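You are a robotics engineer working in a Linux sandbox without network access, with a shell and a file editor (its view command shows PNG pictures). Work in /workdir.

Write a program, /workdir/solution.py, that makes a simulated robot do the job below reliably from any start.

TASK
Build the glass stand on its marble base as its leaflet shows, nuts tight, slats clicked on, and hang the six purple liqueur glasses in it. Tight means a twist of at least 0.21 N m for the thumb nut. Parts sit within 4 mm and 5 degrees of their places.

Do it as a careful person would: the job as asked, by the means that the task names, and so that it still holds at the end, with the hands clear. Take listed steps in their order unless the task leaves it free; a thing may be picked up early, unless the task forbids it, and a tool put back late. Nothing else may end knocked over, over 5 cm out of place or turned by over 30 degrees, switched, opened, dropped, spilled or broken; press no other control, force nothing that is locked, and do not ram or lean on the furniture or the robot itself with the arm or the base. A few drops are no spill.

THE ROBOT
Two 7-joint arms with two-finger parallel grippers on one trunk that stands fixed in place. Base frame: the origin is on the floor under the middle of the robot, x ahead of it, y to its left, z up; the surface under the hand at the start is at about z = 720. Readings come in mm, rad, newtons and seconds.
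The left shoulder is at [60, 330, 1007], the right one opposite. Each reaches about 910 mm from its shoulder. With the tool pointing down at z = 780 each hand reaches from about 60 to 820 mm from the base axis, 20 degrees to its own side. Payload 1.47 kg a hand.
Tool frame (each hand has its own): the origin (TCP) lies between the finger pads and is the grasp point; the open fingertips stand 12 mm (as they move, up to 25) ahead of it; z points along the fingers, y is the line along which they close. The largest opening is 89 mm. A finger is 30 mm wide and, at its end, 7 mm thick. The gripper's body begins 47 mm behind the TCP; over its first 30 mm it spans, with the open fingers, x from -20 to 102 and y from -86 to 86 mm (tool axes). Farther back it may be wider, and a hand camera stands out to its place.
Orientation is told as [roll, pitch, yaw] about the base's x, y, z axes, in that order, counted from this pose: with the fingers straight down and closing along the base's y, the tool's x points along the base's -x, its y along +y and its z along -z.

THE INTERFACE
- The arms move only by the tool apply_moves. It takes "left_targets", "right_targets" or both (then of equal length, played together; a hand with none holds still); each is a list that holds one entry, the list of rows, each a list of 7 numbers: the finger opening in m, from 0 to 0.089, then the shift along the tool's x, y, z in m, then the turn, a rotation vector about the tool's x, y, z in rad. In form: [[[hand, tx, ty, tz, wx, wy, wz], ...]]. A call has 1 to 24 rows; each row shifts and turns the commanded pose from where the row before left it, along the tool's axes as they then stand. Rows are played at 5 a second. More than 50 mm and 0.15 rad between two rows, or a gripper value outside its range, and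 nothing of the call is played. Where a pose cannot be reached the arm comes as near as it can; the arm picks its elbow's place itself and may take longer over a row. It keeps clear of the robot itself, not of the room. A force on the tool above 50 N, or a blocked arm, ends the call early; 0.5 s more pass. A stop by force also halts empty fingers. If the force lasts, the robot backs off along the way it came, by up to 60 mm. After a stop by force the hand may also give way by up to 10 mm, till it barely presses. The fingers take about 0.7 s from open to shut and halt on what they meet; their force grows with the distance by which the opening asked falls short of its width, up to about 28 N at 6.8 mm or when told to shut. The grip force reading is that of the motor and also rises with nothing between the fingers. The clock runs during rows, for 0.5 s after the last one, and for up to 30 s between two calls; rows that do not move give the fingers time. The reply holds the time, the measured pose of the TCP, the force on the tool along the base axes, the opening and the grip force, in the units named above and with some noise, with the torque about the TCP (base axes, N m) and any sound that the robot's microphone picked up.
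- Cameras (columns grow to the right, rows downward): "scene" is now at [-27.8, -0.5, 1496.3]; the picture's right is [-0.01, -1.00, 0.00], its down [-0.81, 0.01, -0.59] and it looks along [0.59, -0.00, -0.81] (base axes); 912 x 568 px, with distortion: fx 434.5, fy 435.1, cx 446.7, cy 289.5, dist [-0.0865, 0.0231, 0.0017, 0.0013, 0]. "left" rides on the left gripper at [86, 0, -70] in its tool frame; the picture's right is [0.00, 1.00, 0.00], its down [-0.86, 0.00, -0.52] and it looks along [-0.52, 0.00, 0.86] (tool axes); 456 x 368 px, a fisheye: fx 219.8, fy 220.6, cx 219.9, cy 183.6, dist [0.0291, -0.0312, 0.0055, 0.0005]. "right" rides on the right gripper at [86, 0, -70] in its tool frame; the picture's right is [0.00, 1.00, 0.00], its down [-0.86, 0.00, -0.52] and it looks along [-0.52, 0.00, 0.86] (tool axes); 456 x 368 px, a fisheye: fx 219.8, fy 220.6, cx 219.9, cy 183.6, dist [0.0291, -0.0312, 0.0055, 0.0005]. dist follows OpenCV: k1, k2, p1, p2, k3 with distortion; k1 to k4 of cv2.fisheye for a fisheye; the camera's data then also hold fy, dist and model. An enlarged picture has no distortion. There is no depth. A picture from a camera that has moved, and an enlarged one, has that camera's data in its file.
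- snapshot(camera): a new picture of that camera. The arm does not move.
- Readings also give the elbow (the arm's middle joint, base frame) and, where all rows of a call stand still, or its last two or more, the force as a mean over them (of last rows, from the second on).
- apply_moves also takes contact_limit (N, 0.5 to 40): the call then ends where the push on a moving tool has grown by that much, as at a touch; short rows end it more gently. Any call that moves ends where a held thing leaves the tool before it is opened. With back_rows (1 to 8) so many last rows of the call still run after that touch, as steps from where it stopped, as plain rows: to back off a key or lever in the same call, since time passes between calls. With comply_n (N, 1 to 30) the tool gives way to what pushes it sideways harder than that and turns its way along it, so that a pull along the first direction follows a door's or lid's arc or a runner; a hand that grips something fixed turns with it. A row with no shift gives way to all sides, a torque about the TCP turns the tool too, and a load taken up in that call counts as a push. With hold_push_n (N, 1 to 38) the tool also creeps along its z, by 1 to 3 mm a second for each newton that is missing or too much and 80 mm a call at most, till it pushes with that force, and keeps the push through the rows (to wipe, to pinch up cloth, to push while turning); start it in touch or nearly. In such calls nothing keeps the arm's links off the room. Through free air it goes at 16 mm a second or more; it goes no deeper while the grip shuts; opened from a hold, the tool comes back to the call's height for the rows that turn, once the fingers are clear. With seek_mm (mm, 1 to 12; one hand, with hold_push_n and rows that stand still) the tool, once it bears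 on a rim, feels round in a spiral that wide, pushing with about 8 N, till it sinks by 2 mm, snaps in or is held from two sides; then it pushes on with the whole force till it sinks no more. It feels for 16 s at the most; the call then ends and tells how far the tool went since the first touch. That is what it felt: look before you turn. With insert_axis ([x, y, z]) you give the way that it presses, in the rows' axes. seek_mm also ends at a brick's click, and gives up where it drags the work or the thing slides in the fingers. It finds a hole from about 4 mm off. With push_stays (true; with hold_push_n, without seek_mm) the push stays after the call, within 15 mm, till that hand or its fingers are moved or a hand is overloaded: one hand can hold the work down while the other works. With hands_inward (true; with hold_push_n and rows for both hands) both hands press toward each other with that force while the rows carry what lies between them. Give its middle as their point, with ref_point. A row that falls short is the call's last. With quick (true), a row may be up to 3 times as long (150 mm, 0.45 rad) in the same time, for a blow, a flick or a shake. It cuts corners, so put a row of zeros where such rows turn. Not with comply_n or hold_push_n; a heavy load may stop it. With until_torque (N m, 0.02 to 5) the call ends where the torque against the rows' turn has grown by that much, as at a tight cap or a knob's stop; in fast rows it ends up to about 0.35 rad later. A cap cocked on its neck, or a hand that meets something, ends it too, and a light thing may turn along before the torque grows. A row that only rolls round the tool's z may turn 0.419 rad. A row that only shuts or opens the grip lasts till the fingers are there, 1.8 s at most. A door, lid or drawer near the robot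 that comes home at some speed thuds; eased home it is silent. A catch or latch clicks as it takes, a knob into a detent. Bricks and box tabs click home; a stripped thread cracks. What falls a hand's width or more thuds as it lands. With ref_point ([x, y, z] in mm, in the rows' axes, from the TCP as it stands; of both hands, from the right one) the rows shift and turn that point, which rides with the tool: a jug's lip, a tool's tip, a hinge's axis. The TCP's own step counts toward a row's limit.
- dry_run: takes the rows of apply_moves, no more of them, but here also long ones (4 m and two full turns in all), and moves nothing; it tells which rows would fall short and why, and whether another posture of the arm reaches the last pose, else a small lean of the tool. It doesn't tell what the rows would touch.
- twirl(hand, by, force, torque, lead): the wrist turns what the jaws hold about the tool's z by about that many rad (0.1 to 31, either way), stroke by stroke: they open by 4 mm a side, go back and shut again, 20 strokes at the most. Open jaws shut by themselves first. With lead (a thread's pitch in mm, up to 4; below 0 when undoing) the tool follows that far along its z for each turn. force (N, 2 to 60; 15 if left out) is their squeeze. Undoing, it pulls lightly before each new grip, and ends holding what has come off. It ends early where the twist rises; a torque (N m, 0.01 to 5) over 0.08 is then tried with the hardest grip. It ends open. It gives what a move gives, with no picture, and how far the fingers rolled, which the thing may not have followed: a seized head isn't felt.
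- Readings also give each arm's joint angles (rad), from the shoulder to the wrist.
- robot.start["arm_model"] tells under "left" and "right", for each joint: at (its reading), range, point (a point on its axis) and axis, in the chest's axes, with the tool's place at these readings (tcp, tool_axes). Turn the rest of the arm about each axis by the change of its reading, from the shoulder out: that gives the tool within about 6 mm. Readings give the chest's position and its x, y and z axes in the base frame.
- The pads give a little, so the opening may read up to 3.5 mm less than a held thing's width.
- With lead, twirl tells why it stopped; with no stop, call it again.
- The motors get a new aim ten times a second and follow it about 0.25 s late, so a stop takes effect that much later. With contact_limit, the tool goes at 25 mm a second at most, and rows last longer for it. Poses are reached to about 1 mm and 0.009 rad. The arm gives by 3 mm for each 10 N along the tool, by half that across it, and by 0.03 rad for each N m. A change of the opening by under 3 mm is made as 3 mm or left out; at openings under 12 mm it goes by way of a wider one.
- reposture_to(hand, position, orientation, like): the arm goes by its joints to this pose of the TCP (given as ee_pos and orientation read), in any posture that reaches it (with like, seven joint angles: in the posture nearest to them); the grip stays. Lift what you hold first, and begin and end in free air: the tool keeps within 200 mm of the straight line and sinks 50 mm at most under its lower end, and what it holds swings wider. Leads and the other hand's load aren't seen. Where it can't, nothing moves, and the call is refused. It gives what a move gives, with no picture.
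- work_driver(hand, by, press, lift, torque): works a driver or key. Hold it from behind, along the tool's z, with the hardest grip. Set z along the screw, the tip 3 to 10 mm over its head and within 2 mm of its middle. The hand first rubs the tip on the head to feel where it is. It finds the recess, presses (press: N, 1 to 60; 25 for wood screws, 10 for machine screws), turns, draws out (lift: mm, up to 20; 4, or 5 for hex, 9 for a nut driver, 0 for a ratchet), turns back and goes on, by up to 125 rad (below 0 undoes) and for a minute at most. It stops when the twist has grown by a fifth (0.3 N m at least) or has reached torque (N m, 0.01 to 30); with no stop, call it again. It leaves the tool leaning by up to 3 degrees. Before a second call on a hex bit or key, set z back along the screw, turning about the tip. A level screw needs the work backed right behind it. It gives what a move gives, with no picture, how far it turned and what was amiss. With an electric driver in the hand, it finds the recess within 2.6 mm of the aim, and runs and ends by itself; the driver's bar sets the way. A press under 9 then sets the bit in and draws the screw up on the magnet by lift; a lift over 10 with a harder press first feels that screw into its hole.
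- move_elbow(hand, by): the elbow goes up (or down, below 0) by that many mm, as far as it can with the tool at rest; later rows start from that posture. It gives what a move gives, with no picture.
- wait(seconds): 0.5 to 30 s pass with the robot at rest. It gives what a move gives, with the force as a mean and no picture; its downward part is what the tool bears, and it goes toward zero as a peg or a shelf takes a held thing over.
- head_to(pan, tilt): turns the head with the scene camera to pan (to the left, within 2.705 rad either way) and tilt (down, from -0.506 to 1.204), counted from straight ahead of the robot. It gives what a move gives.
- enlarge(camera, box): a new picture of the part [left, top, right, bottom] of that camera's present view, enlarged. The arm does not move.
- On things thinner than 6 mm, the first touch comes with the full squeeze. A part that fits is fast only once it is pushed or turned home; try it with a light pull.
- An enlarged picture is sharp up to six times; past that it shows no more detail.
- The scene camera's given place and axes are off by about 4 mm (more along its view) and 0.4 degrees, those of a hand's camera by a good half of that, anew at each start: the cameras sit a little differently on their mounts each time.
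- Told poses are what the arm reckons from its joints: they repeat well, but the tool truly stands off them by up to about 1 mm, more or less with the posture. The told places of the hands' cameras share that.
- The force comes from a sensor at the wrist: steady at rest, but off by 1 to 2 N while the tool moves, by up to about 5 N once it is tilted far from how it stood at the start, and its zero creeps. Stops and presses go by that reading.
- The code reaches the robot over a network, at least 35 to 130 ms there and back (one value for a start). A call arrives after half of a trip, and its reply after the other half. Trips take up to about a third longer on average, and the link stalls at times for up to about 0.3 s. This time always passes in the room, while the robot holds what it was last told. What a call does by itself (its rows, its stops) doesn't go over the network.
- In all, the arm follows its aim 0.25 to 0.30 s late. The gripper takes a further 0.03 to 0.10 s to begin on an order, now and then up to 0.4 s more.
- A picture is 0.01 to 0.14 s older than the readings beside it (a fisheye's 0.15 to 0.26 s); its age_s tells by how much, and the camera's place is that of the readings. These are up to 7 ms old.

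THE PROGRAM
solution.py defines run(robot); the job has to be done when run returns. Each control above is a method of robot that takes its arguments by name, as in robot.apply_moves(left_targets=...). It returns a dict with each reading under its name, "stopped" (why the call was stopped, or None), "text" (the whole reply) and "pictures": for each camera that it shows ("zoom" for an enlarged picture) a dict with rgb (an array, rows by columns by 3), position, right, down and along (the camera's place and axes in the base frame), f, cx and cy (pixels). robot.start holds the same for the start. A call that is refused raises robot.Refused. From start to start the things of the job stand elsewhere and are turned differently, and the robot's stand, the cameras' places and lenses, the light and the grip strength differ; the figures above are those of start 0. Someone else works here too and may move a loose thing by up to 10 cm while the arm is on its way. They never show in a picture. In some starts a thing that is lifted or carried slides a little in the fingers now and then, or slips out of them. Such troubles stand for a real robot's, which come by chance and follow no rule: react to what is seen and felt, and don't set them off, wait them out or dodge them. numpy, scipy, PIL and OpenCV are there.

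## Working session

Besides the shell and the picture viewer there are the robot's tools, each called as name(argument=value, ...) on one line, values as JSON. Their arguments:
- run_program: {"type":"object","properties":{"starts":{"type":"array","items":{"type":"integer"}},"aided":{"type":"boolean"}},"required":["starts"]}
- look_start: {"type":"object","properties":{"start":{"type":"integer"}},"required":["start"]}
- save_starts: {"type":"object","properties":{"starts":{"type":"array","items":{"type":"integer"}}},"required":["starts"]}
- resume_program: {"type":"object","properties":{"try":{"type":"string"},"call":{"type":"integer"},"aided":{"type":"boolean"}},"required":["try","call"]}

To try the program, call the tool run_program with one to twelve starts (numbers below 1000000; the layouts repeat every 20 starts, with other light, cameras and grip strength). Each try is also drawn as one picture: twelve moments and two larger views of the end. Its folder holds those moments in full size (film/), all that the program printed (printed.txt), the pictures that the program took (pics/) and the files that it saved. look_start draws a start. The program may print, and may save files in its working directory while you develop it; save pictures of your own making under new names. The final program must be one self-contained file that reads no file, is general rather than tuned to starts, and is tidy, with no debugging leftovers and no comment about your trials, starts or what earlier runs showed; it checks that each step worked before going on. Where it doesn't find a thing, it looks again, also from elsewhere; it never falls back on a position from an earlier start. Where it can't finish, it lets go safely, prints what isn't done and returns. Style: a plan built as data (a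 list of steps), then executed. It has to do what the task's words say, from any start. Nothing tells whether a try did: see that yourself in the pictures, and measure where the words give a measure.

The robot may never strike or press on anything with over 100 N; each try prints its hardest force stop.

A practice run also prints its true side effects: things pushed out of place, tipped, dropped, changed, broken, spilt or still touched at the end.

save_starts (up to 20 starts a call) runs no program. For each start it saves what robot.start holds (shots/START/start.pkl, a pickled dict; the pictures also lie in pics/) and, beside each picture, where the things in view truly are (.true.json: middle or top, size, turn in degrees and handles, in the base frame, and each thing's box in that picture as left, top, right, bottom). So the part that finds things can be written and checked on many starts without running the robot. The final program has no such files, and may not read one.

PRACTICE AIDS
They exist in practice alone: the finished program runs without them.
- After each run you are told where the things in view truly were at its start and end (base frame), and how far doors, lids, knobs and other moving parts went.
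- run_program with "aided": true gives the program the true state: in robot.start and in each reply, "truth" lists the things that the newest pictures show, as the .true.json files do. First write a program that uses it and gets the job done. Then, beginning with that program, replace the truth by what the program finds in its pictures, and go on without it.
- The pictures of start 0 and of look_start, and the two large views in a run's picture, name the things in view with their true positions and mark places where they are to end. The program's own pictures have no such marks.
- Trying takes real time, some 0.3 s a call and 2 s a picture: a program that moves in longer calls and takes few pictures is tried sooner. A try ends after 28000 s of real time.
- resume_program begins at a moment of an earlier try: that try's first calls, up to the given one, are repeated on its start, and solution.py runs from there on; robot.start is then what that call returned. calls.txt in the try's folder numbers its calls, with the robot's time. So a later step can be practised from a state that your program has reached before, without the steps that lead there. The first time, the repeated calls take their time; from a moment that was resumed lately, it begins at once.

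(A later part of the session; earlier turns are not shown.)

```bash
cd /workdir; cat src/a_geometry.py; cat dev/hooks.py; cat dev/drop3.py dev/cfg.py dev/none.py
```

```text
"""Builds the glass stand on its marble base and hangs the six liqueur glasses in it.

Lengths are in mm and angles in rad. A pose is a 4 x 4 matrix in the robot's base frame. A part's own frame
has its origin in the middle of its underside; the stand's frame lies on the table, with x along the beam.
"""
from copy import copy
from dataclasses import dataclass
from functools import cached_property
from itertools import islice, product

import cv2
import numpy as np
from scipy import ndimage
from scipy.spatial.transform import Rotation

# The kit, and where the leaflet puts its parts in the stand's frame.
TABLE = 720.0
SLAB_SIZE, SLAB_TOP, SOCKET_TOP = (280.0, 140.0), 20.0, 40.0
POST_X, POST_LENGTH, STUD_LENGTH = 118.0, 112.0, 31.0
BEAM_HEIGHT, TENON_HEIGHT, TENON_X = 18.0, 14.0, (78.0, 26.0, -26.0, -78.0)
NUT_HEIGHT, THREAD_PITCH = 16.0, 1.25
SLAT_LENGTH, SLAT_PLATE, SLAT_HEIGHT = 136.0, 7.0, 21.0
GLASS_HEIGHT, GLASS_X, GLASS_Y, GLASS_Z = 109.6, (52.0, 0.0, -52.0), 48.0, 50.8
POST_TOP = SLAB_TOP + POST_LENGTH
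BEAM_TOP = POST_TOP + BEAM_HEIGHT


class Trouble(Exception):
    """A step did not work out."""


# ---------------------------------------------------------------------------------------------- poses

def frame(x=0.0, y=0.0, z=0.0, yaw=0.0):
    c, s = np.cos(yaw), np.sin(yaw)
    return np.array([[c, -s, 0, x], [s, c, 0, y], [0, 0, 1, z], [0, 0, 0, 1.0]])


def pitched(angle):
    return pose_of(turn([0, angle, 0]), 0)


def pose_of(axes, position):
    pose = np.eye(4)
    pose[:3, :3], pose[:3, 3] = axes, position
    return pose


def turn(vector):
    return Rotation.from_rotvec(vector).as_matrix()


def turn_between(a, b):
    """The rotation vector, in base axes, that takes pose a's axes to pose b's."""
    return Rotation.from_matrix(b[:3, :3] @ a[:3, :3].T).as_rotvec()


def inverse(pose):
    return np.linalg.inv(pose)


def carry(pose, points):
    return np.asarray(points, float) @ pose[:3, :3].T + pose[:3, 3]


def nudged(pose, step, pivot=(0, 0, 0)):
    """The pose shifted by step[:3] and turned by step[3:], in base axes, about its own point `pivot`."""
    point, spin = carry(pose, pivot), turn(step[3:6])
    return pose_of(spin @ pose[:3, :3], point + spin @ (pose[:3, 3] - point) + step[:3])


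def shifted(pose, x=0.0, y=0.0, z=0.0):
    return frame(x, y, z) @ pose


def heading(pose):
    """The yaw of a part or of a tool, read from its y axis."""
    return np.arctan2(-pose[0, 1], pose[1, 1])


def lean(pose):
    return np.arccos(min(1.0, abs(pose[2, 2])))


def wrap(angle, period=2 * np.pi):
    return (angle + period / 2) % period - period / 2


def apart(a, b):
    return np.linalg.norm(a[:2, 3] - b[:2, 3])


def distance(a, b):
    return np.linalg.norm(a[:3, 3] - b[:3, 3])


def angle_between(a, b):
    return np.linalg.norm(turn_between(a, b))


def ramp(value, zero, one):
    return np.clip((value - zero) / (one - zero), 0, 1)


# --------------------------------------------------------------------------------------------- shapes

def rectangle(length, width, x=0.0, y=0.0):
    return np.array([[1, -1], [1, 1], [-1, 1], [-1, -1]]) * [length / 2, width / 2] + [x, y]


def circle(diameter, x=0.0, corners=24, phase=0.0):
    angles = (np.arange(corners) + phase) * 2 * np.pi / corners
    return np.c_[np.cos(angles), np.sin(angles)] * diameter / 2 + [x, 0]


def chamfered(length, width, cut):
    corners = zip(rectangle(length, width - 2 * cut), rectangle(length - 2 * cut, width), (-1, 1, -1, 1))
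    return np.array([point for *pair, order in corners for point in pair[::order]])


def rounded(length, width, radius):
    arcs = circle(2 * radius, corners=16)[np.arange(17) % 16]
    middles = rectangle(length - 2 * radius, width - 2 * radius)[[1, 2, 3, 0]]
    return np.vstack([middle + arcs[4 * i:4 * i + 5] for i, middle in enumerate(middles)])


class Shape:
    """A body as points along its edges, to match with pictures, and as convex solids, which hide things.

    Each point has the normals of the two faces that meet there. A soft edge shows only as an outline.
    """

    def __init__(self):
        self.points, self.tangents, self.faces = np.zeros((0, 3)), np.zeros((0, 3)), np.zeros((0, 2, 3))
        self.soft, self.solids = np.zeros(0, bool), []

    def edge(self, a, b, faces, soft=False):
        a, b = np.array(a, float), np.array(b, float)
        length = np.linalg.norm(b - a)
        count = max(1, int(length))
        self.points = np.r_[self.points, a + np.outer((np.arange(count) + 0.5) / count, b - a)]
        self.tangents = np.r_[self.tangents, [(b - a) / length] * count]
        self.faces = np.r_[self.faces, [faces] * count]
        self.soft = np.r_[self.soft, [soft] * count]

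    def prism(self, outline, low, high, top_outline=None, soft=(), hidden=(), bevel=0.0):
        """Adds an upright prism or frustum; `soft` and `hidden` name its "top", "side" or "bottom" edges."""
        under = np.c_[outline, np.full(len(outline), low)]
        over = np.c_[outline if top_outline is None else top_outline, np.full(len(outline), high)]
        normals = np.cross(np.roll(under, -1, 0) - under, over - under)
        normals /= np.linalg.norm(normals, axis=1, keepdims=True)
        for i in range(len(outline)):
            edges = {"top": (over[i - 1], over[i], [[0, 0, 1], normals[i - 1]]),
                     "side": (under[i], over[i], [normals[i], normals[i - 1]]),
                     "bottom": (under[i - 1], under[i], [[0, 0, -1], normals[i - 1]])}
            for name, (a, b, faces) in edges.items():
                inwards = np.sum(faces, axis=0) * bevel / 2 * (name != "side")
                if name not in hidden:
                    self.edge(a - inwards, b - inwards, faces, name in soft)
        self.solids.append((np.r_[normals, [[0, 0, 1], [0, 0, -1]]], np.r_[(normals * under).sum(1), high, -low]))
        return self

    def lathe(self, profile, corners=24):
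        """Adds a round body, given as (height, diameter) pairs, that shows only as an outline."""
        bands = [np.tile([0.0, 0.0, -1.0], (corners, 1))]
        for (low, under), (high, over) in zip(profile, profile[1:]):
            self.prism(circle(under, 0, corners), low, high, circle(over, 0, corners), ("side",), ("top", "bottom"))
            bands.append(self.solids[-1][0][:corners])
        for (z, diameter), below, above in zip(profile, bands, bands[1:] + [-bands[0]]):
            ring = at_heights(circle(diameter, 0, corners), z)
            for i in range(corners):
                self.edge(ring[i - 1], ring[i], [below[i - 1], above[i - 1]], True)
        return self

    def add(self, other, pose):
        axes = pose[:3, :3].T
        self.points = np.r_[self.points, carry(pose, other.points)]
        self.tangents, self.faces = np.r_[self.tangents, other.tangents @ axes], np.r_[self.faces, other.faces @ axes]
        self.soft = np.r_[self.soft, other.soft]
        self.solids += other.solids_at(pose)
        return self

    def hole(self, outline, z, facing=1):
        for a, b in zip(outline, np.roll(outline, -1, 0)):
            self.edge([*a, z], [*b, z], [[0, 0, facing]] * 2)
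        return self

    def solids_at(self, pose, margin=0.0):
        turned = [(normals @ pose[:3, :3].T, offsets) for normals, offsets in self.solids]
        return [(normals, offsets + normals @ pose[:3, 3] + margin) for normals, offsets in turned]

    @cached_property
    def cloud(self):
        """The edge points thinned to one in each 4 mm cube, for clearance checks."""
        return self.points[np.unique(np.round(self.points / 4), axis=0, return_index=True)[1]]

    @cached_property
    def middle(self):
        return (self.points.min(0) + self.points.max(0)) / 2


def base_shape():
    shape = Shape().prism(rectangle(*SLAB_SIZE), 2, SLAB_TOP, hidden=("bottom", "side"), bevel=1.2)
    for x in (POST_X, -POST_X):
        shape.prism(rectangle(31.6, 31.6, x), SLAB_TOP, SOCKET_TOP).hole(rectangle(25.1, 25.1, x), SOCKET_TOP)
    return shape


def stud_shape(low):
    tip = POST_LENGTH + STUD_LENGTH
    shape = Shape().prism(circle(7.8), low, tip - 1.5, soft=("side",), hidden=("top", "bottom"))
    return shape.prism(circle(7.8), tip - 1.5, tip, circle(5.8), hidden=("side", "bottom"))


def post_shape():
    return stud_shape(POST_LENGTH).prism(chamfered(23.6, 23.6, 0.8), 0, POST_LENGTH, soft=("side",), bevel=1.2)


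def beam_shape():
    shape = Shape().prism(rectangle(266.0, 24.0), 0, BEAM_HEIGHT)
    for x in TENON_X:
        shape.prism(rectangle(16.6, 7.4, x), BEAM_HEIGHT, BEAM_HEIGHT + TENON_HEIGHT)
    return shape.hole(circle(9.55, POST_X), BEAM_HEIGHT).hole(circle(9.55, -POST_X), BEAM_HEIGHT)


def nut_shape():
    shape = Shape().prism(circle(29.1, corners=12, phase=0.5), 6, NUT_HEIGHT, soft=("side",))
    shape.prism(circle(17.4), 1.2, 6, soft=("side",), hidden=("top",))
    return shape.hole(circle(8.6), NUT_HEIGHT).hole(circle(8.6), 1.2, -1)


def slat_shape():
    shape = Shape().prism(rounded(38.0, SLAT_LENGTH, 8.8), 0, SLAT_PLATE, soft=("side",))
    return shape.prism(rectangle(38.0, 23.7), SLAT_PLATE, SLAT_HEIGHT).hole(rectangle(18.9, 8.9), SLAT_HEIGHT)


def glass_shape():
    """A glass, upside down."""
    bowl = [(0, 34.8), (10, 35.0), (20, 35.5), (30, 33.5), (40, 27.3), (47, 19.0), (53, 8.0)]
    return Shape().lathe([(107.9, 35.6), (GLASS_HEIGHT, 35.0)], corners=48).lathe(bowl + [(59, 5.2), (100, 5.2)])


def finger_shape():
    """The outline of the open fingertips as a hand's camera sees it, in the tool frame."""
    shape, faces = Shape(), [[1, 0, 0]] * 2
    for side in (1, -1):
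        for a, b in (((12, 44.45, 10.3), (-10, 44.45, 10.3)), ((-13.5, 44.45, 6), (-13.5, 44.45, -9)),
                     ((16.5, 46.5, 9.3), (16.5, 50.5, 9.3))):
            shape.edge(np.multiply(a, (1, side, 1)), np.multiply(b, (1, side, 1)), faces)
    return shape


def at_heights(outline, *heights):
    return np.array([[x, y, z] for z in heights for x, y in outline], float)


def lattice(xs, ys):
    return [(x, y) for x in xs for y in ys]


def yawed(period, count):
    return [(wrap(period * i / count, period), 0) for i in range(count)]


@dataclass(eq=False)
class Kind:
    """A kind of part in one way of resting: its shape, how it is spotted and how it is held."""
    name: str
    count: int
    shape: Shape
    period: float              # the yaw after which it looks the same
    yaws: int                  # so many yaws are tried within that period
    probes: list               # (colour, weight, points); a negative weight means "not this colour"
    doubts: tuple = ((0, 0),)  # the turns, as (yaw, pitch), that only its edges tell apart
    sure: float = 0.55         # a find counts from this score on
    grips: tuple = ()          # (width, pose of the point between the fingertips), to build with it or to right it
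    spare_grips: tuple = ()    # further ones, only to move it
    righted: object = None     # if it has fallen over, what a quarter turn makes of it, as a part in its frame

    @cached_property
    def height(self):
        return self.shape.points[:, 2].max()

    @cached_property
    def radius(self):
        return np.linalg.norm(self.shape.cloud[:, :2], axis=1).max()

    @cached_property
    def upright(self):
        return self.righted.kind.upright if self.righted else self

    def toppled(self, name, *looks, yaw=0.0, **holds):
        """This kind, turned by the yaw and tipped over so that its top points along x."""
        tip_over = pitched(np.pi / 2) @ frame(yaw=yaw)
        points = carry(tip_over, self.shape.points)
        low, high = points.min(0), points.max(0)
        rest = frame(-(low[0] + high[0]) / 2, 0, -low[2]) @ tip_over
        return Kind(name, self.count, Shape().add(self.shape, rest), *looks, **holds, righted=Part(self, rest))


@dataclass(eq=False)
class Part:
    kind: Kind
    pose: np.ndarray
    quality: float = 1.0

    @property
    def cloud(self):
        return carry(self.pose, self.kind.shape.cloud)

    @property
    def lowest(self):
        return carry(self.pose, self.kind.shape.points)[:, 2].min()

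    def solids(self, margin=0.0):
        return self.kind.shape.solids_at(self.pose, margin)

    def within(self, pose):
        """The part, given in a frame that has this pose."""
        return Part(self.kind, pose @ self.pose, self.quality)


def slanted(width, xs, z, slants):
    """Grips that lean toward a fallen part's top; with a slant below 0, the camera is on the low side."""
    return [(width, frame(x, 0, z) @ pitched(abs(slant)) @ frame(yaw=np.pi * (slant < 0)))
            for x, slant in product(xs, slants)]


def level(width, xs, z):
    return [(width, frame(x, 0, z, yaw)) for x in xs for yaw in (0, np.pi)]


BASE = Kind("base", 1, base_shape(), np.pi, 90, [
    ("brass", 1, at_heights(np.r_[rectangle(28, 28, POST_X), rectangle(28, 28, -POST_X)], 38)),
    ("marble", 1, at_heights(lattice((-130, -65, 0, 65, 130), (-60, -30, 30, 60)), 20)),
    ("marble", -0.5, at_heights(lattice((-100, -30, 30, 100), (-82, 82)), 20))])
POST = Kind("post", 2, post_shape(), np.pi / 2, 1, [
    ("walnut", 1, at_heights(circle(17, corners=4), 10, 35, 60, 85, 108)),
    ("brass", 1, at_heights([(0, 0)], 120, 126, 132, 138)),
    ("walnut", -0.3, at_heights(circle(44, corners=8), 112))], yawed(np.pi / 2, 6), grips=[(24, frame(z=85))])
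BEAM = Kind("beam", 1, beam_shape(), np.pi, 120, [
    ("walnut", 1, at_heights(lattice(np.linspace(-128, 128, 9), (-7, 7)), 18)),
    ("walnut", -0.5, at_heights(lattice((-125, -60, 0, 60, 125), (-22, 22)), 10)),
    ("walnut", -0.3, at_heights(lattice((-142, 142), (0,)), 10)),
    ("dark", 0.3, at_heights(lattice((-POST_X, POST_X), (0,)), 18))],
    sure=0.64, grips=[(24, frame(z=4))], spare_grips=[(24, frame(z=12.8)), (7.4, frame(TENON_X[1], 0, 23.5))])
NUT = Kind("nut", 2, nut_shape(), np.pi / 6, 1, [
    ("brass", 1, at_heights(circle(21, corners=10), 16)),
    ("brass", -0.7, at_heights(circle(42, corners=10), 12))], yawed(np.pi / 6, 3), 0.5, [(28, frame(z=6))])
SLAT = Kind("slat", 4, slat_shape(), np.pi, 36, [
    ("beech", 1, at_heights(lattice((-13, 13), (-60, -42, -24, 24, 42, 60)), 7)),
    ("beech", -0.5, at_heights(lattice((-27, 27), (-55, -30, 30, 55)), 4)),
    ("beech", -0.3, at_heights(lattice((-8, 8), (-76, 76)), 4)),
    ("dark", 0.5, at_heights(lattice((-5, 0, 5), (0,)), 21))],
    grips=[(24, frame(z=9.5))], spare_grips=[(38, frame(z=3, yaw=np.pi / 2))])
GLASS = Kind("glass", 6, glass_shape(), np.pi / 12, 1, [
    ("purple", 1, at_heights(circle(29, corners=12), 109)),
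    ("purple", 0.7, at_heights(circle(16, corners=4), 15, 35)),
    ("purple", -0.5, at_heights(circle(44, corners=12), 109))], sure=0.4, grips=[(36, frame(z=99))])
KINDS = (POST, BEAM, NUT, SLAT, GLASS)
STUD = Kind("stud", 2, stud_shape(POST_LENGTH + BEAM_HEIGHT + 1), np.pi / 12, 1, [])

LYING_POST = POST.toppled("lying post", 2 * np.pi, 72, [
    ("walnut", 1, at_heights(lattice(range(-65, 40, 20), (-6, 6)), 24)),
< truncated lines 365-381 >
...[(0, pitch) for pitch in (0, -0.11, -0.22, 0.15)], 0.6,
    grips=slanted(35, (-37,), 14.5, (0.9, -0.6)), spare_grips=level(35, (-35,), 8))
LYING_NUT = NUT.toppled("lying nut", 2 * np.pi, 1, [
    ("brass", 1, at_heights(lattice((-2, 2), (-5, 0, 5)), 16)),
    ("brass", -0.7, at_heights(circle(46, corners=10), 12))],
    [(yaw, pitch) for yaw, _ in yawed(2 * np.pi, 12) for pitch in (0, -0.7)], 0.6,
    grips=slanted(28, (3,), 14, (0.9, -0.65)), spare_grips=level(28, (3,), 6))
UPTURNED_NUT = LYING_NUT.toppled("upturned nut", NUT.period, 1, [
    ("brass", 1, at_heights(circle(21, corners=10), 10)),
    ("brass", -0.7, at_heights(circle(42, corners=10), 6))],
    NUT.doubts, grips=slanted(28, (-7.8,), 11.4, (-0.72,)), spare_grips=level(28, (0,), 3.5))
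LYING_SLAT = SLAT.toppled("lying slat", 2 * np.pi, 72, [
    ("beech", 1, at_heights(lattice((-7,), (-60, -42, -24, 24, 42, 60)), 12, 34)),
    ("beech", 0.3, at_heights(lattice((5,), (-6, 6)), 34)),
    ("beech", -0.5, at_heights(lattice((-33, 19), (-55, -30, 30, 55)) + [(-7, -80), (-7, 80)], 19))],
    sure=0.6, grips=slanted(24, (7.8,), 15, (0.9,)) + slanted(24, (10.4,), 17, (-0.65,)),
    spare_grips=[(21, frame(z=24, yaw=yaw)) for yaw in (np.pi / 2, -np.pi / 2)])
FALLEN = (LYING_POST, LYING_BEAM, LYING_GLASS, LYING_NUT, UPTURNED_NUT, LYING_SLAT)


def joined(parts):
    shape = Shape()
    for part in parts:
        shape.add(part.kind.shape, part.pose)
    return shape


def fingertip(opening):
    """How far the fingertips stand ahead of the TCP at this opening."""
    return float(np.interp(opening, (0, 12, 24, 36, 50, 70, 89), (24, 24.9, 24.8, 24.2, 22.8, 18.5, 12)))


def finger_boxes(opening):
    """The fingers as boxes (low corner, high corner) in the tool frame; each reaches back to the wrist."""
    tip, half, boxes = fingertip(opening), opening / 2, []
    knuckle = np.interp(opening, (0, 24, 44, 89), (52, 63, 72, 87))
    for low, high, depth, wide in ((half, half + 7, tip, 15), (half, half + 13, tip - 10, 15),
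                                   (half, half + 20, tip - 38, 19), (half, half + 34, tip - 50, 19),
                                   (half, knuckle, tip - 60, 9)):
        boxes += [((-wide, low, -250), (wide, high, depth)), ((-wide, -high, -250), (wide, -low, depth))]
    return np.array(boxes, float)


def hand_boxes(opening):
    """The gripper's body, its camera, the wrist and the fingers as such boxes."""
    body = [((-32, -54, -250), (32, 54, -46)), ((-40, -54, -250), (40, 54, -80)), ((-62, -25, -250), (0, 25, -83))]
    camera, wrist = ((0, -16, -250), (105, 16, -64)), ((-60, -60, -310), (60, 60, -150))
    return np.r_[body + [camera, wrist], finger_boxes(opening)]


def hand_corners(opening):
    return np.array([corner for low, high in hand_boxes(opening) for corner in product(*zip(low, high))])


def box_solid(pose, low, high):
    normals = np.r_[pose[:3, :3].T, -pose[:3, :3].T]
    return normals, np.r_[high, -np.asarray(low)] + normals @ pose[:3, 3]


def gap(points, solids):
    """About how far the points keep from the convex solids; below 0 where one is inside."""
    if not len(points):
        return np.inf
    return min(((points @ normals.T - offsets).max(1).min() for normals, offsets in solids), default=np.inf)


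def behind(points, eye, solids):
    """Which points have one of the convex solids between themselves and the eye."""
    hidden, rays = np.zeros(len(points), bool), eye - points
    for normals, offsets in solids:
        rate = normals @ rays.T
        cross = (offsets[:, None] - normals @ points.T) / np.where(np.abs(rate) < 1e-9, 1e-9, rate)
        hidden |= np.where(rate < 0, cross, 0).max(0) < np.where(rate < 0, 1, cross).min(0)
    return hidden



# ---- dev hooks
import time as _time, os as _os, sys as _sys, pickle as _pickle, traceback as _tb
from PIL import Image as _Image
np.set_printoptions(precision=2,suppress=True,linewidth=170)
import builtins as _b
def print(*a,**k):
    with open('log.txt','a') as f: _b.print(*a,file=f)
    if not str(a[0]).startswith((' ','STEP')): _b.print(*a,flush=True)
_N=[0]; _T0=_time.time()
def dbg(tag,view,items=()):
    im=view.rgb.copy()
    for shape,pose in items:
        if pose is None: continue
        pts=match_edges(view,shape,pose,3)[0]
        for u in view.project(carry(pose,pts)): cv2.circle(im,tuple(np.round(u*16).astype(int)),8,(0,255,0),-1,cv2.LINE_AA,4)
    _N[0]+=1; cv2.putText(im,'%d %s'%(_N[0],tag),(4,26),0,0.45,(255,255,0),1,cv2.LINE_AA)
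    _Image.fromarray(im).save('d%03d_%s.jpg'%(_N[0],tag.split()[0]),quality=85); return _N[0]
def P(p): return 'None' if p is None else ('(%.1f %.1f %.1f|%.3f %.3f %.3f)'%(*p[:3,3],*(tilt_of(p if p[2,2]<0 else p@DOWN)[:2]),heading(p))).replace('-0.000','0').replace('0.000','0').replace(' 720.0|0 0 ','|').replace(' 0.0',' .0').replace('-0.0','-.0')
def extra(t): return ' '.join(l for l in t.split('\n') if not l.startswith(('left_','right_','time_s','chest','head','left joints','right joints','stopped in','stops so far','hardest press')))
class Counted:
    def __init__(s,r,n=0): s.r=r; s.n=n; s.start=r.start; s.Refused=r.Refused; s.t=0
    def __getattr__(s,k):
        if k.startswith('__') or k=='r': raise AttributeError(k)
        f=getattr(s.r,k)
        def call(**a):
            s.n+=1
            try: r=f(**a)
            except s.Refused as e: print("      #%d REFUSED"%s.n,k,str(e)[:300],a.get("like"),a.get("position")); raise
            s.t=r.get("time_s",s.t)
            h=a.get('hand') or ('left' if 'left_targets' in a else 'right' if 'right_targets' in a else None)
            if h and (r.get('stopped') or extra(r['text']).strip() or 'hold_push_n' in a or k!='apply_moves'):
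                print('      #%d %s'%(s.n,k.replace('apply_moves','')),' '.join('%s=%s'%(x[:4],y) for x,y in a.items() if 'targets' not in x and x not in('hand','like','position','orientation')),r[h+'_ee_pos'],'F',r[h+'_ft_force'],'w',r[h+'_grip_width'],'|',(r.get('stopped') or '').replace('the force on the tool changed by as much as was asked','TOUCH').split('; the commanded')[0].replace('stopped in ','')[:90],'|',extra(r['text'])[:160])
            return r
        return call
def _ids():
    d={'kind:'+k.name:k for k in KINDS+FALLEN+(BASE,STUD)}; d['found']=FOUNDATION
    for st in PLAN:
        if st.part is not None and not any(v is st.part for v in d.values()): d['part:'+st.name]=st.part
    for n in ('Job','Arm','Camera','Bench','Part'): d['class:'+n]=globals()[n]
    return d
def save_state(job,name):
    ids={id(v):k for k,v in _ids().items()}; ids[id(job.robot)]='robot'
    for c in [job.scene]+[a.camera for a in job.arms]: c.lens={k:v for k,v in c.lens.items() if k!='rgb'}
    class K(_pickle.Pickler):
        def persistent_id(s,o): return ids.get(id(o))
    with open(name,'wb') as f: K(f).dump((job.robot.n,job))
def load_state(robot,name):
    ids=_ids(); ids['robot']=robot
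    class U(_pickle.Unpickler):
        def persistent_load(s,k): return ids[k]
    robot.n,job=U(open(name,'rb')).load(); return job
_fit=fit; _last={}
def fit(shape,pose,views,*a,**k):
    r=_fit(shape,pose,views,*a,**k); r.args=(shape,views); _last['fit']=r; return r
_best=best_fit
def best_fit(*a):
    r=_best(*a); _last['fit']=r; return r
_climb=climb
def climb(*a,**k):
    r=_climb(*a,**k); _last['fit']=r; return r
def _wrap(cls,name,after,before=None):
    f=getattr(cls,name)
    def g(self,*a,**k):
        pre=before(self,*a) if before else None
        try: r=f(self,*a,**k)
        except Trouble as e: after(self,a,e,pre); raise
        after(self,a,r,pre); return r
    setattr(cls,name,g)
def _lastdbg(tag):
    r=_last['fit']
    if not hasattr(r,'args'): return 'no fit'
    return 'q%.2f d%s'%(r.quality,[dbg(tag+' q%.2f'%r.quality,v,[(r.args[0],r.pose)]) for v in r.args[1]])
_wrap(Bench,'locate',lambda s,a,r,pre:print('   locate',r,P(pre),'->',P(s.stand),_lastdbg('locate')),lambda s,*a:s.stand)
_wrap(Bench,'update',lambda s,a,r,pre:print('   update d%d'%dbg('update',a[0],[(p.kind.shape,p.pose) for p in s.loose]),' '.join('%s(%.0f,%.0f)%d%s'%(''.join(w[0] for w in p.kind.name.split())+'^'*int(p.pose[2,3]>TABLE+12),*p.pose[:2,3],100*p.quality,'' if p in pre else '*') for p in sorted(s.loose,key=lambda p:p.kind.name))),lambda s,*a:list(s.loose))
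_wrap(Job,'check_hold',lambda s,a,r,pre:s.held and print('   hold',r or '',P(pre),'->',P(s.held.pose),'q%.2f d%d'%(s.held.quality,dbg('hold',a[0],[(s.held.kind.shape,s.arm.pose@s.held.pose)]))),lambda s,*a:s.held.pose)
_wrap(Job,'aim',lambda s,a,r,pre:print('   aim',r or '',P(pre),'->',P(s.bench.stand),_lastdbg('aim')),lambda s,*a:s.bench.stand)
_wrap(Job,'measure',lambda s,a,r,pre:print('   measure',P(s.bench.stand@a[0].pose),'->',P(r.pose),_lastdbg('measure')))
_wrap(Job,'grasp',lambda s,a,r,pre:print('   grasped',r,'w',s.arm.width),lambda s,g:print('   grasp',g.arm.name,g.part.kind.name,P(g.part.pose),'tool',P(g.tool),'room %.1f play %d wrist %.2f'%(g.room,g.play,g.arm.wrist(g.tool))))
_wrap(Job,'seat',lambda s,a,r,pre:print('   seated',r or '',P(s.arm.pose),'home',P(a[1]())))
_wrap(Job,'set_aside',lambda s,a,r,pre:None,lambda s,p,*a:print('   SET ASIDE',p.kind.name,P(p.pose)))
_wrap(Job,'put_down',lambda s,a,r,pre:print('   put down',r or '',P(s.arm.pose)))
_wrap(Job,'search',lambda s,a,r,pre:None,lambda s,k:print('   SEARCH',k.name))
_wrap(Job,'lodged',lambda s,a,r,pre:print('   LODGED',r and round(getattr(r,'quality',0),2),P(inverse(s.bench.stand@a[0].pose)@_last['fit'].pose),_lastdbg('lodged')))
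_wrap(Job,'lift',lambda s,a,r,pre:print('   lifted',r,pre,'%.2f'%(s.tare-s.arm.force[2])),lambda s,*a:s.held.kind.name)
_wrap(Job,'drag',lambda s,a,r,pre:None,lambda s,k:print('   DRAG',k))
_wrap(Arm,'calibrate',lambda s,a,r,pre:print('   cal',_lastdbg('cal'),s.camera.correction[:3,3],turn_between(np.eye(4),s.camera.correction)*1000))
_wrap(Arm,'unwind',lambda s,a,r,pre:print('   UNWIND',s.pose[:3,3].round(),pre,'->',np.array(s.joints)),lambda s:np.array(s.joints))
_wrap(Arm,'roll',lambda s,a,r,pre:a[1]<.1 and print('      twist',s.torque[2],s.force))
for _st in PLAN: _st.action=getattr(Job,_st.action.__name__)
def _before(job,step):
    i=PLAN.index(step); print('STEP %d %s  call %d t %.0f real %.0f'%(i,step.name,job.robot.n,job.robot.t,_time.time()-_T0),flush=True)
    print('   joints',job.arm.name,np.array(job.arm.joints)); save_state(job,'ck%02d.pkl'%i)
_wrap(Job,'perform',lambda s,a,r,pre:None,_before)
_outline=outline
def outline(v,k,g):
    r=_outline(v,k,g)
    if _sys._getframe(1).f_code.co_name=='grasp': print('   close',P(g),'->',P(r.pose),'q%.2f d%d'%(r.quality,dbg('close',v,[(k.shape,r.pose)])))
    return r
_run=run
RESUME=None; UNTIL=None
def run(robot):
    robot=Counted(robot)
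    if RESUME:
        job=load_state(robot,'/workdir/runs/%s/ck%02d.pkl'%RESUME)
        for step in PLAN[RESUME[1]:UNTIL]: job.perform(step)
    elif UNTIL:
        job=Job(robot)
        for step in PLAN[:UNTIL]: job.perform(step)
    else: _run(robot)
    print('END call %d t %.0f real %.0f'%(robot.n,robot.t,_time.time()-_T0))
# drops each part once at a random point of its carry; the job's own code has to recover
UNTIL=14
_J=[None]; _PLANNED=[]; _DONE=set(); _RNG=[None]
CHANCE=dict(post=1,beam=1,nut=1,slat=1)
PHASES=(('rise','fly','hover'),(.5,.35,.15))
_fetch=Job.fetch
def _f(job,step):
    _J[0]=job; _fetch(job,step)
    if _RNG[0] is None: _RNG[0]=np.random.default_rng(int(job.robot.start['pictures']['scene']['rgb'].sum()))
    if step.name not in _DONE and step.part.kind is not GLASS:
        _DONE.add(step.name); ph=_RNG[0].choice(PHASES[0],p=PHASES[1])
        if _RNG[0].uniform()<CHANCE.get(step.part.kind.name,0): _PLANNED[:]=[ph,_RNG[0].uniform(.4 if ph=='rise' else 0,1)]
Job.fetch=_f
_follow=Arm.follow
def _fo(arm,poses,**o):
    job=_J[0]
    if _PLANNED and job.held and arm is job.arm:
        names=[f.name for f in _tb.extract_stack()]
        phase='rise' if 'rise' in names else 'fly' if 'fly' in names else 'hover' if 'aim' in names else None
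        if phase==_PLANNED[0] and 'fetch' not in names:
            k=int(len(poses)*_PLANNED[1]); rows=arm.rows((poses+poses[-1:])[:k+2]); _PLANNED.clear()
            for r in rows[k:]: r[0]=(job.held_width+3)/1000
            if len(rows)>24: arm.read(arm.robot.apply_moves(**{arm.name+'_targets':[rows[:-12]]})); rows=rows[-12:]
            arm.read(arm.robot.apply_moves(**{arm.name+'_targets':[rows]}))
            p=job.load()[0].pose
            print('DROP',job.held.kind.name,phase,'at',p[:3,3].round(),'stand',carry(inverse(job.bench.stand),p[:3,3]).round())
            _follow(arm,[arm.pose]); return False
    return _follow(arm,poses,**o)
Arm.follow=_fo
_run2=run
def run(robot):
    try: _run2(robot)
    except Trouble as e: print('FAILED',e)
CHANCE=dict(post=.4,beam=.5,nut=.7,slat=.4); PHASES=(('rise','fly','hover'),(.6,.1,.3)); UNTIL=22
```

```bash
cd /workdir; cat dev/lf.sh; ls -d runs/040*; grep -n -E 'DROP|STEP|Trying' runs/040_start241/log.txt | tail -8; grep -E 'update' runs/040_start241/log.txt | sed -n '8,22p' | cut -c1-330
```

```text
#!/bin/bash
# lf.sh run fromstep tostep : compact log, updates reduced to fallen/raised finds of the step's kind
awk -v a=$2 -v b=$3 '/^STEP/{n=$2} n>=a&&n<=b' /workdir/runs/$1/log.txt | python -c "
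import sys,re
pat=sys.argv[1]; last=None
for l in sys.stdin:
    if l.startswith('   update'):
        w=l.split(); k=[x for x in w[2:] if re.match(pat,x)]
        key=[re.sub(r'\d\d\d?\*?$','',x) for x in k]
        if key!=last: print('   upd',w[1],*k)
        last=key
    elif not l.startswith(('   locate True','   joints','   grasped True','   lifted True','      twist')) and 'reposture' not in l and 'UNWIND' not in l: print(l.rstrip().replace(' 720.0','')[:${W:-170}])
" "${4:-.}"
runs/040_start231
runs/040_start232
runs/040_start233
runs/040_start234
runs/040_start235
runs/040_start236
runs/040_start237
runs/040_start238
runs/040_start239
runs/040_start241
runs/040_start243
runs/040_start244
5:STEP 1 find the kit  call 12 t 8 real 7
14:STEP 2 bring the base within reach  call 23 t 24 real 62
16:STEP 3 stand the far post in its socket  call 23 t 24 real 62
33:STEP 4 stand the near post in its socket  call 64 t 103 real 147
49:STEP 5 lay the beam on the studs  call 102 t 156 real 207
59:DROP beam hover at [452. 109. 897.] stand [ 75.  38. 177.]
61:Trying to lay the beam on the studs: the beam slipped out of the fingers.
186:Trying to lay the beam on the studs: the lying beam slipped out of the fingers.
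   update d35 g(499,186)97* g(556,156)95* g(287,272)91* g(433,206)90* g(295,208)84* g(355,205)81* lb^(434,96)96* n(354,350)93* n(573,316)84* s(501,-99)88* s(643,-219)88* s(259,-166)86* s(356,-191)80*
   update d36 g(499,186)96* g(556,155)95* g(287,272)90* g(433,206)90* g(294,208)83* g(355,205)81* lb^(434,96)96* n(354,350)94* n(573,316)87* s(501,-100)86* s(258,-166)78* s(643,-219)88 s(356,-191)80
   update d38 g(357,206)96* g(561,156)84* g(436,207)73* g(296,209)69* g(503,187)67* g(287,272)90 lb^(437,96)85* n(354,350)94 n(573,316)87 s(501,-100)86 s(258,-166)78 s(643,-219)88 s(356,-191)80
   update d39 g(357,206)96* g(561,156)86* g(296,209)70* g(436,207)68* g(503,187)66* g(287,272)90 lb^(437,96)85* n(354,350)94 n(573,316)87 s(501,-100)86 s(258,-166)78 s(643,-219)88 s(356,-191)80
   update d40 g(560,158)83* g(356,208)78* g(295,211)78* g(436,209)76* g(503,189)68* g(287,272)90 lb^(436,99)85* n(354,350)94 n(573,316)87 s(501,-100)86 s(258,-166)78 s(643,-219)88 s(356,-191)80
   update d41 g(561,158)82* g(357,207)78* g(295,211)78* g(503,189)72* g(436,209)70* g(287,272)90 lb^(437,98)87* n(354,350)94 n(573,316)87 s(501,-100)86 s(258,-166)78 s(643,-219)88 s(356,-191)80
   update d43 g(561,158)83* g(295,211)80* g(357,207)79* g(436,209)74* g(503,188)69* g(287,272)90 lb^(437,98)86* n(354,350)94 n(573,316)87 s(501,-100)86 s(258,-166)78 s(643,-219)88 s(356,-191)80
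   update d44 g(561,156)88* g(358,206)78* g(436,207)74* g(296,209)71* g(503,187)66* g(287,272)90 lb^(438,96)88* n(354,350)94 n(573,316)87 s(501,-100)86 s(258,-166)78 s(643,-219)88 s(356,-191)80
   update d45 g(561,156)89* g(357,206)81* g(503,187)69* g(296,209)68* g(436,207)64* g(287,272)90 lb^(441,83)71* n(354,350)94 n(573,316)87 s(501,-100)86 s(258,-166)78 s(643,-219)88 s(356,-191)80
   update d46 g(561,157)97* g(436,207)92* g(357,206)91* g(503,187)69 g(296,209)68 g(287,272)90 lb^(437,96)91* n(354,350)94 n(573,316)87 s(501,-100)86 s(258,-166)78 s(643,-219)88 s(356,-191)80
   update d47 g(561,157)96* g(436,207)93* g(357,206)92* g(503,187)69 g(296,209)68 g(287,272)90 lb^(437,96)90* n(354,350)94 n(573,316)87 s(501,-100)86 s(258,-166)78 s(643,-219)88 s(356,-191)80
   update d49 g(436,207)76* g(357,206)76* g(561,156)75* g(296,209)73* g(503,187)69* g(287,272)90 lb^(441,83)68* n(354,350)94 n(573,316)87 s(501,-100)86 s(258,-166)78 s(643,-219)88 s(356,-191)80
   update d50 g(503,187)97* g(560,156)82* g(436,207)76 g(357,206)76 g(296,209)73 g(287,272)90 lb^(387,82)71* lb^(441,83)68 n(354,350)94 n(573,316)87 s(501,-100)86 s(258,-166)78 s(643,-219)88 s(356,-191)80
   update d51 g(503,187)98* g(560,156)84* g(436,207)76 g(357,206)76 g(296,209)73 g(287,272)90 lb^(388,82)72* lb^(441,83)68 n(354,350)94 n(573,316)87 s(501,-100)86 s(258,-166)78 s(643,-219)88 s(356,-191)80
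   update d52 g(436,207)94* g(357,206)92* g(503,187)98 g(560,156)84 g(296,209)73 g(287,272)90 lb^(488,109)65* lb^(388,82)72 lb^(441,83)68 n(354,350)94 n(573,316)87 s(501,-100)86 s(258,-166)78 s(643,-219)88 s(356,-191)80
```

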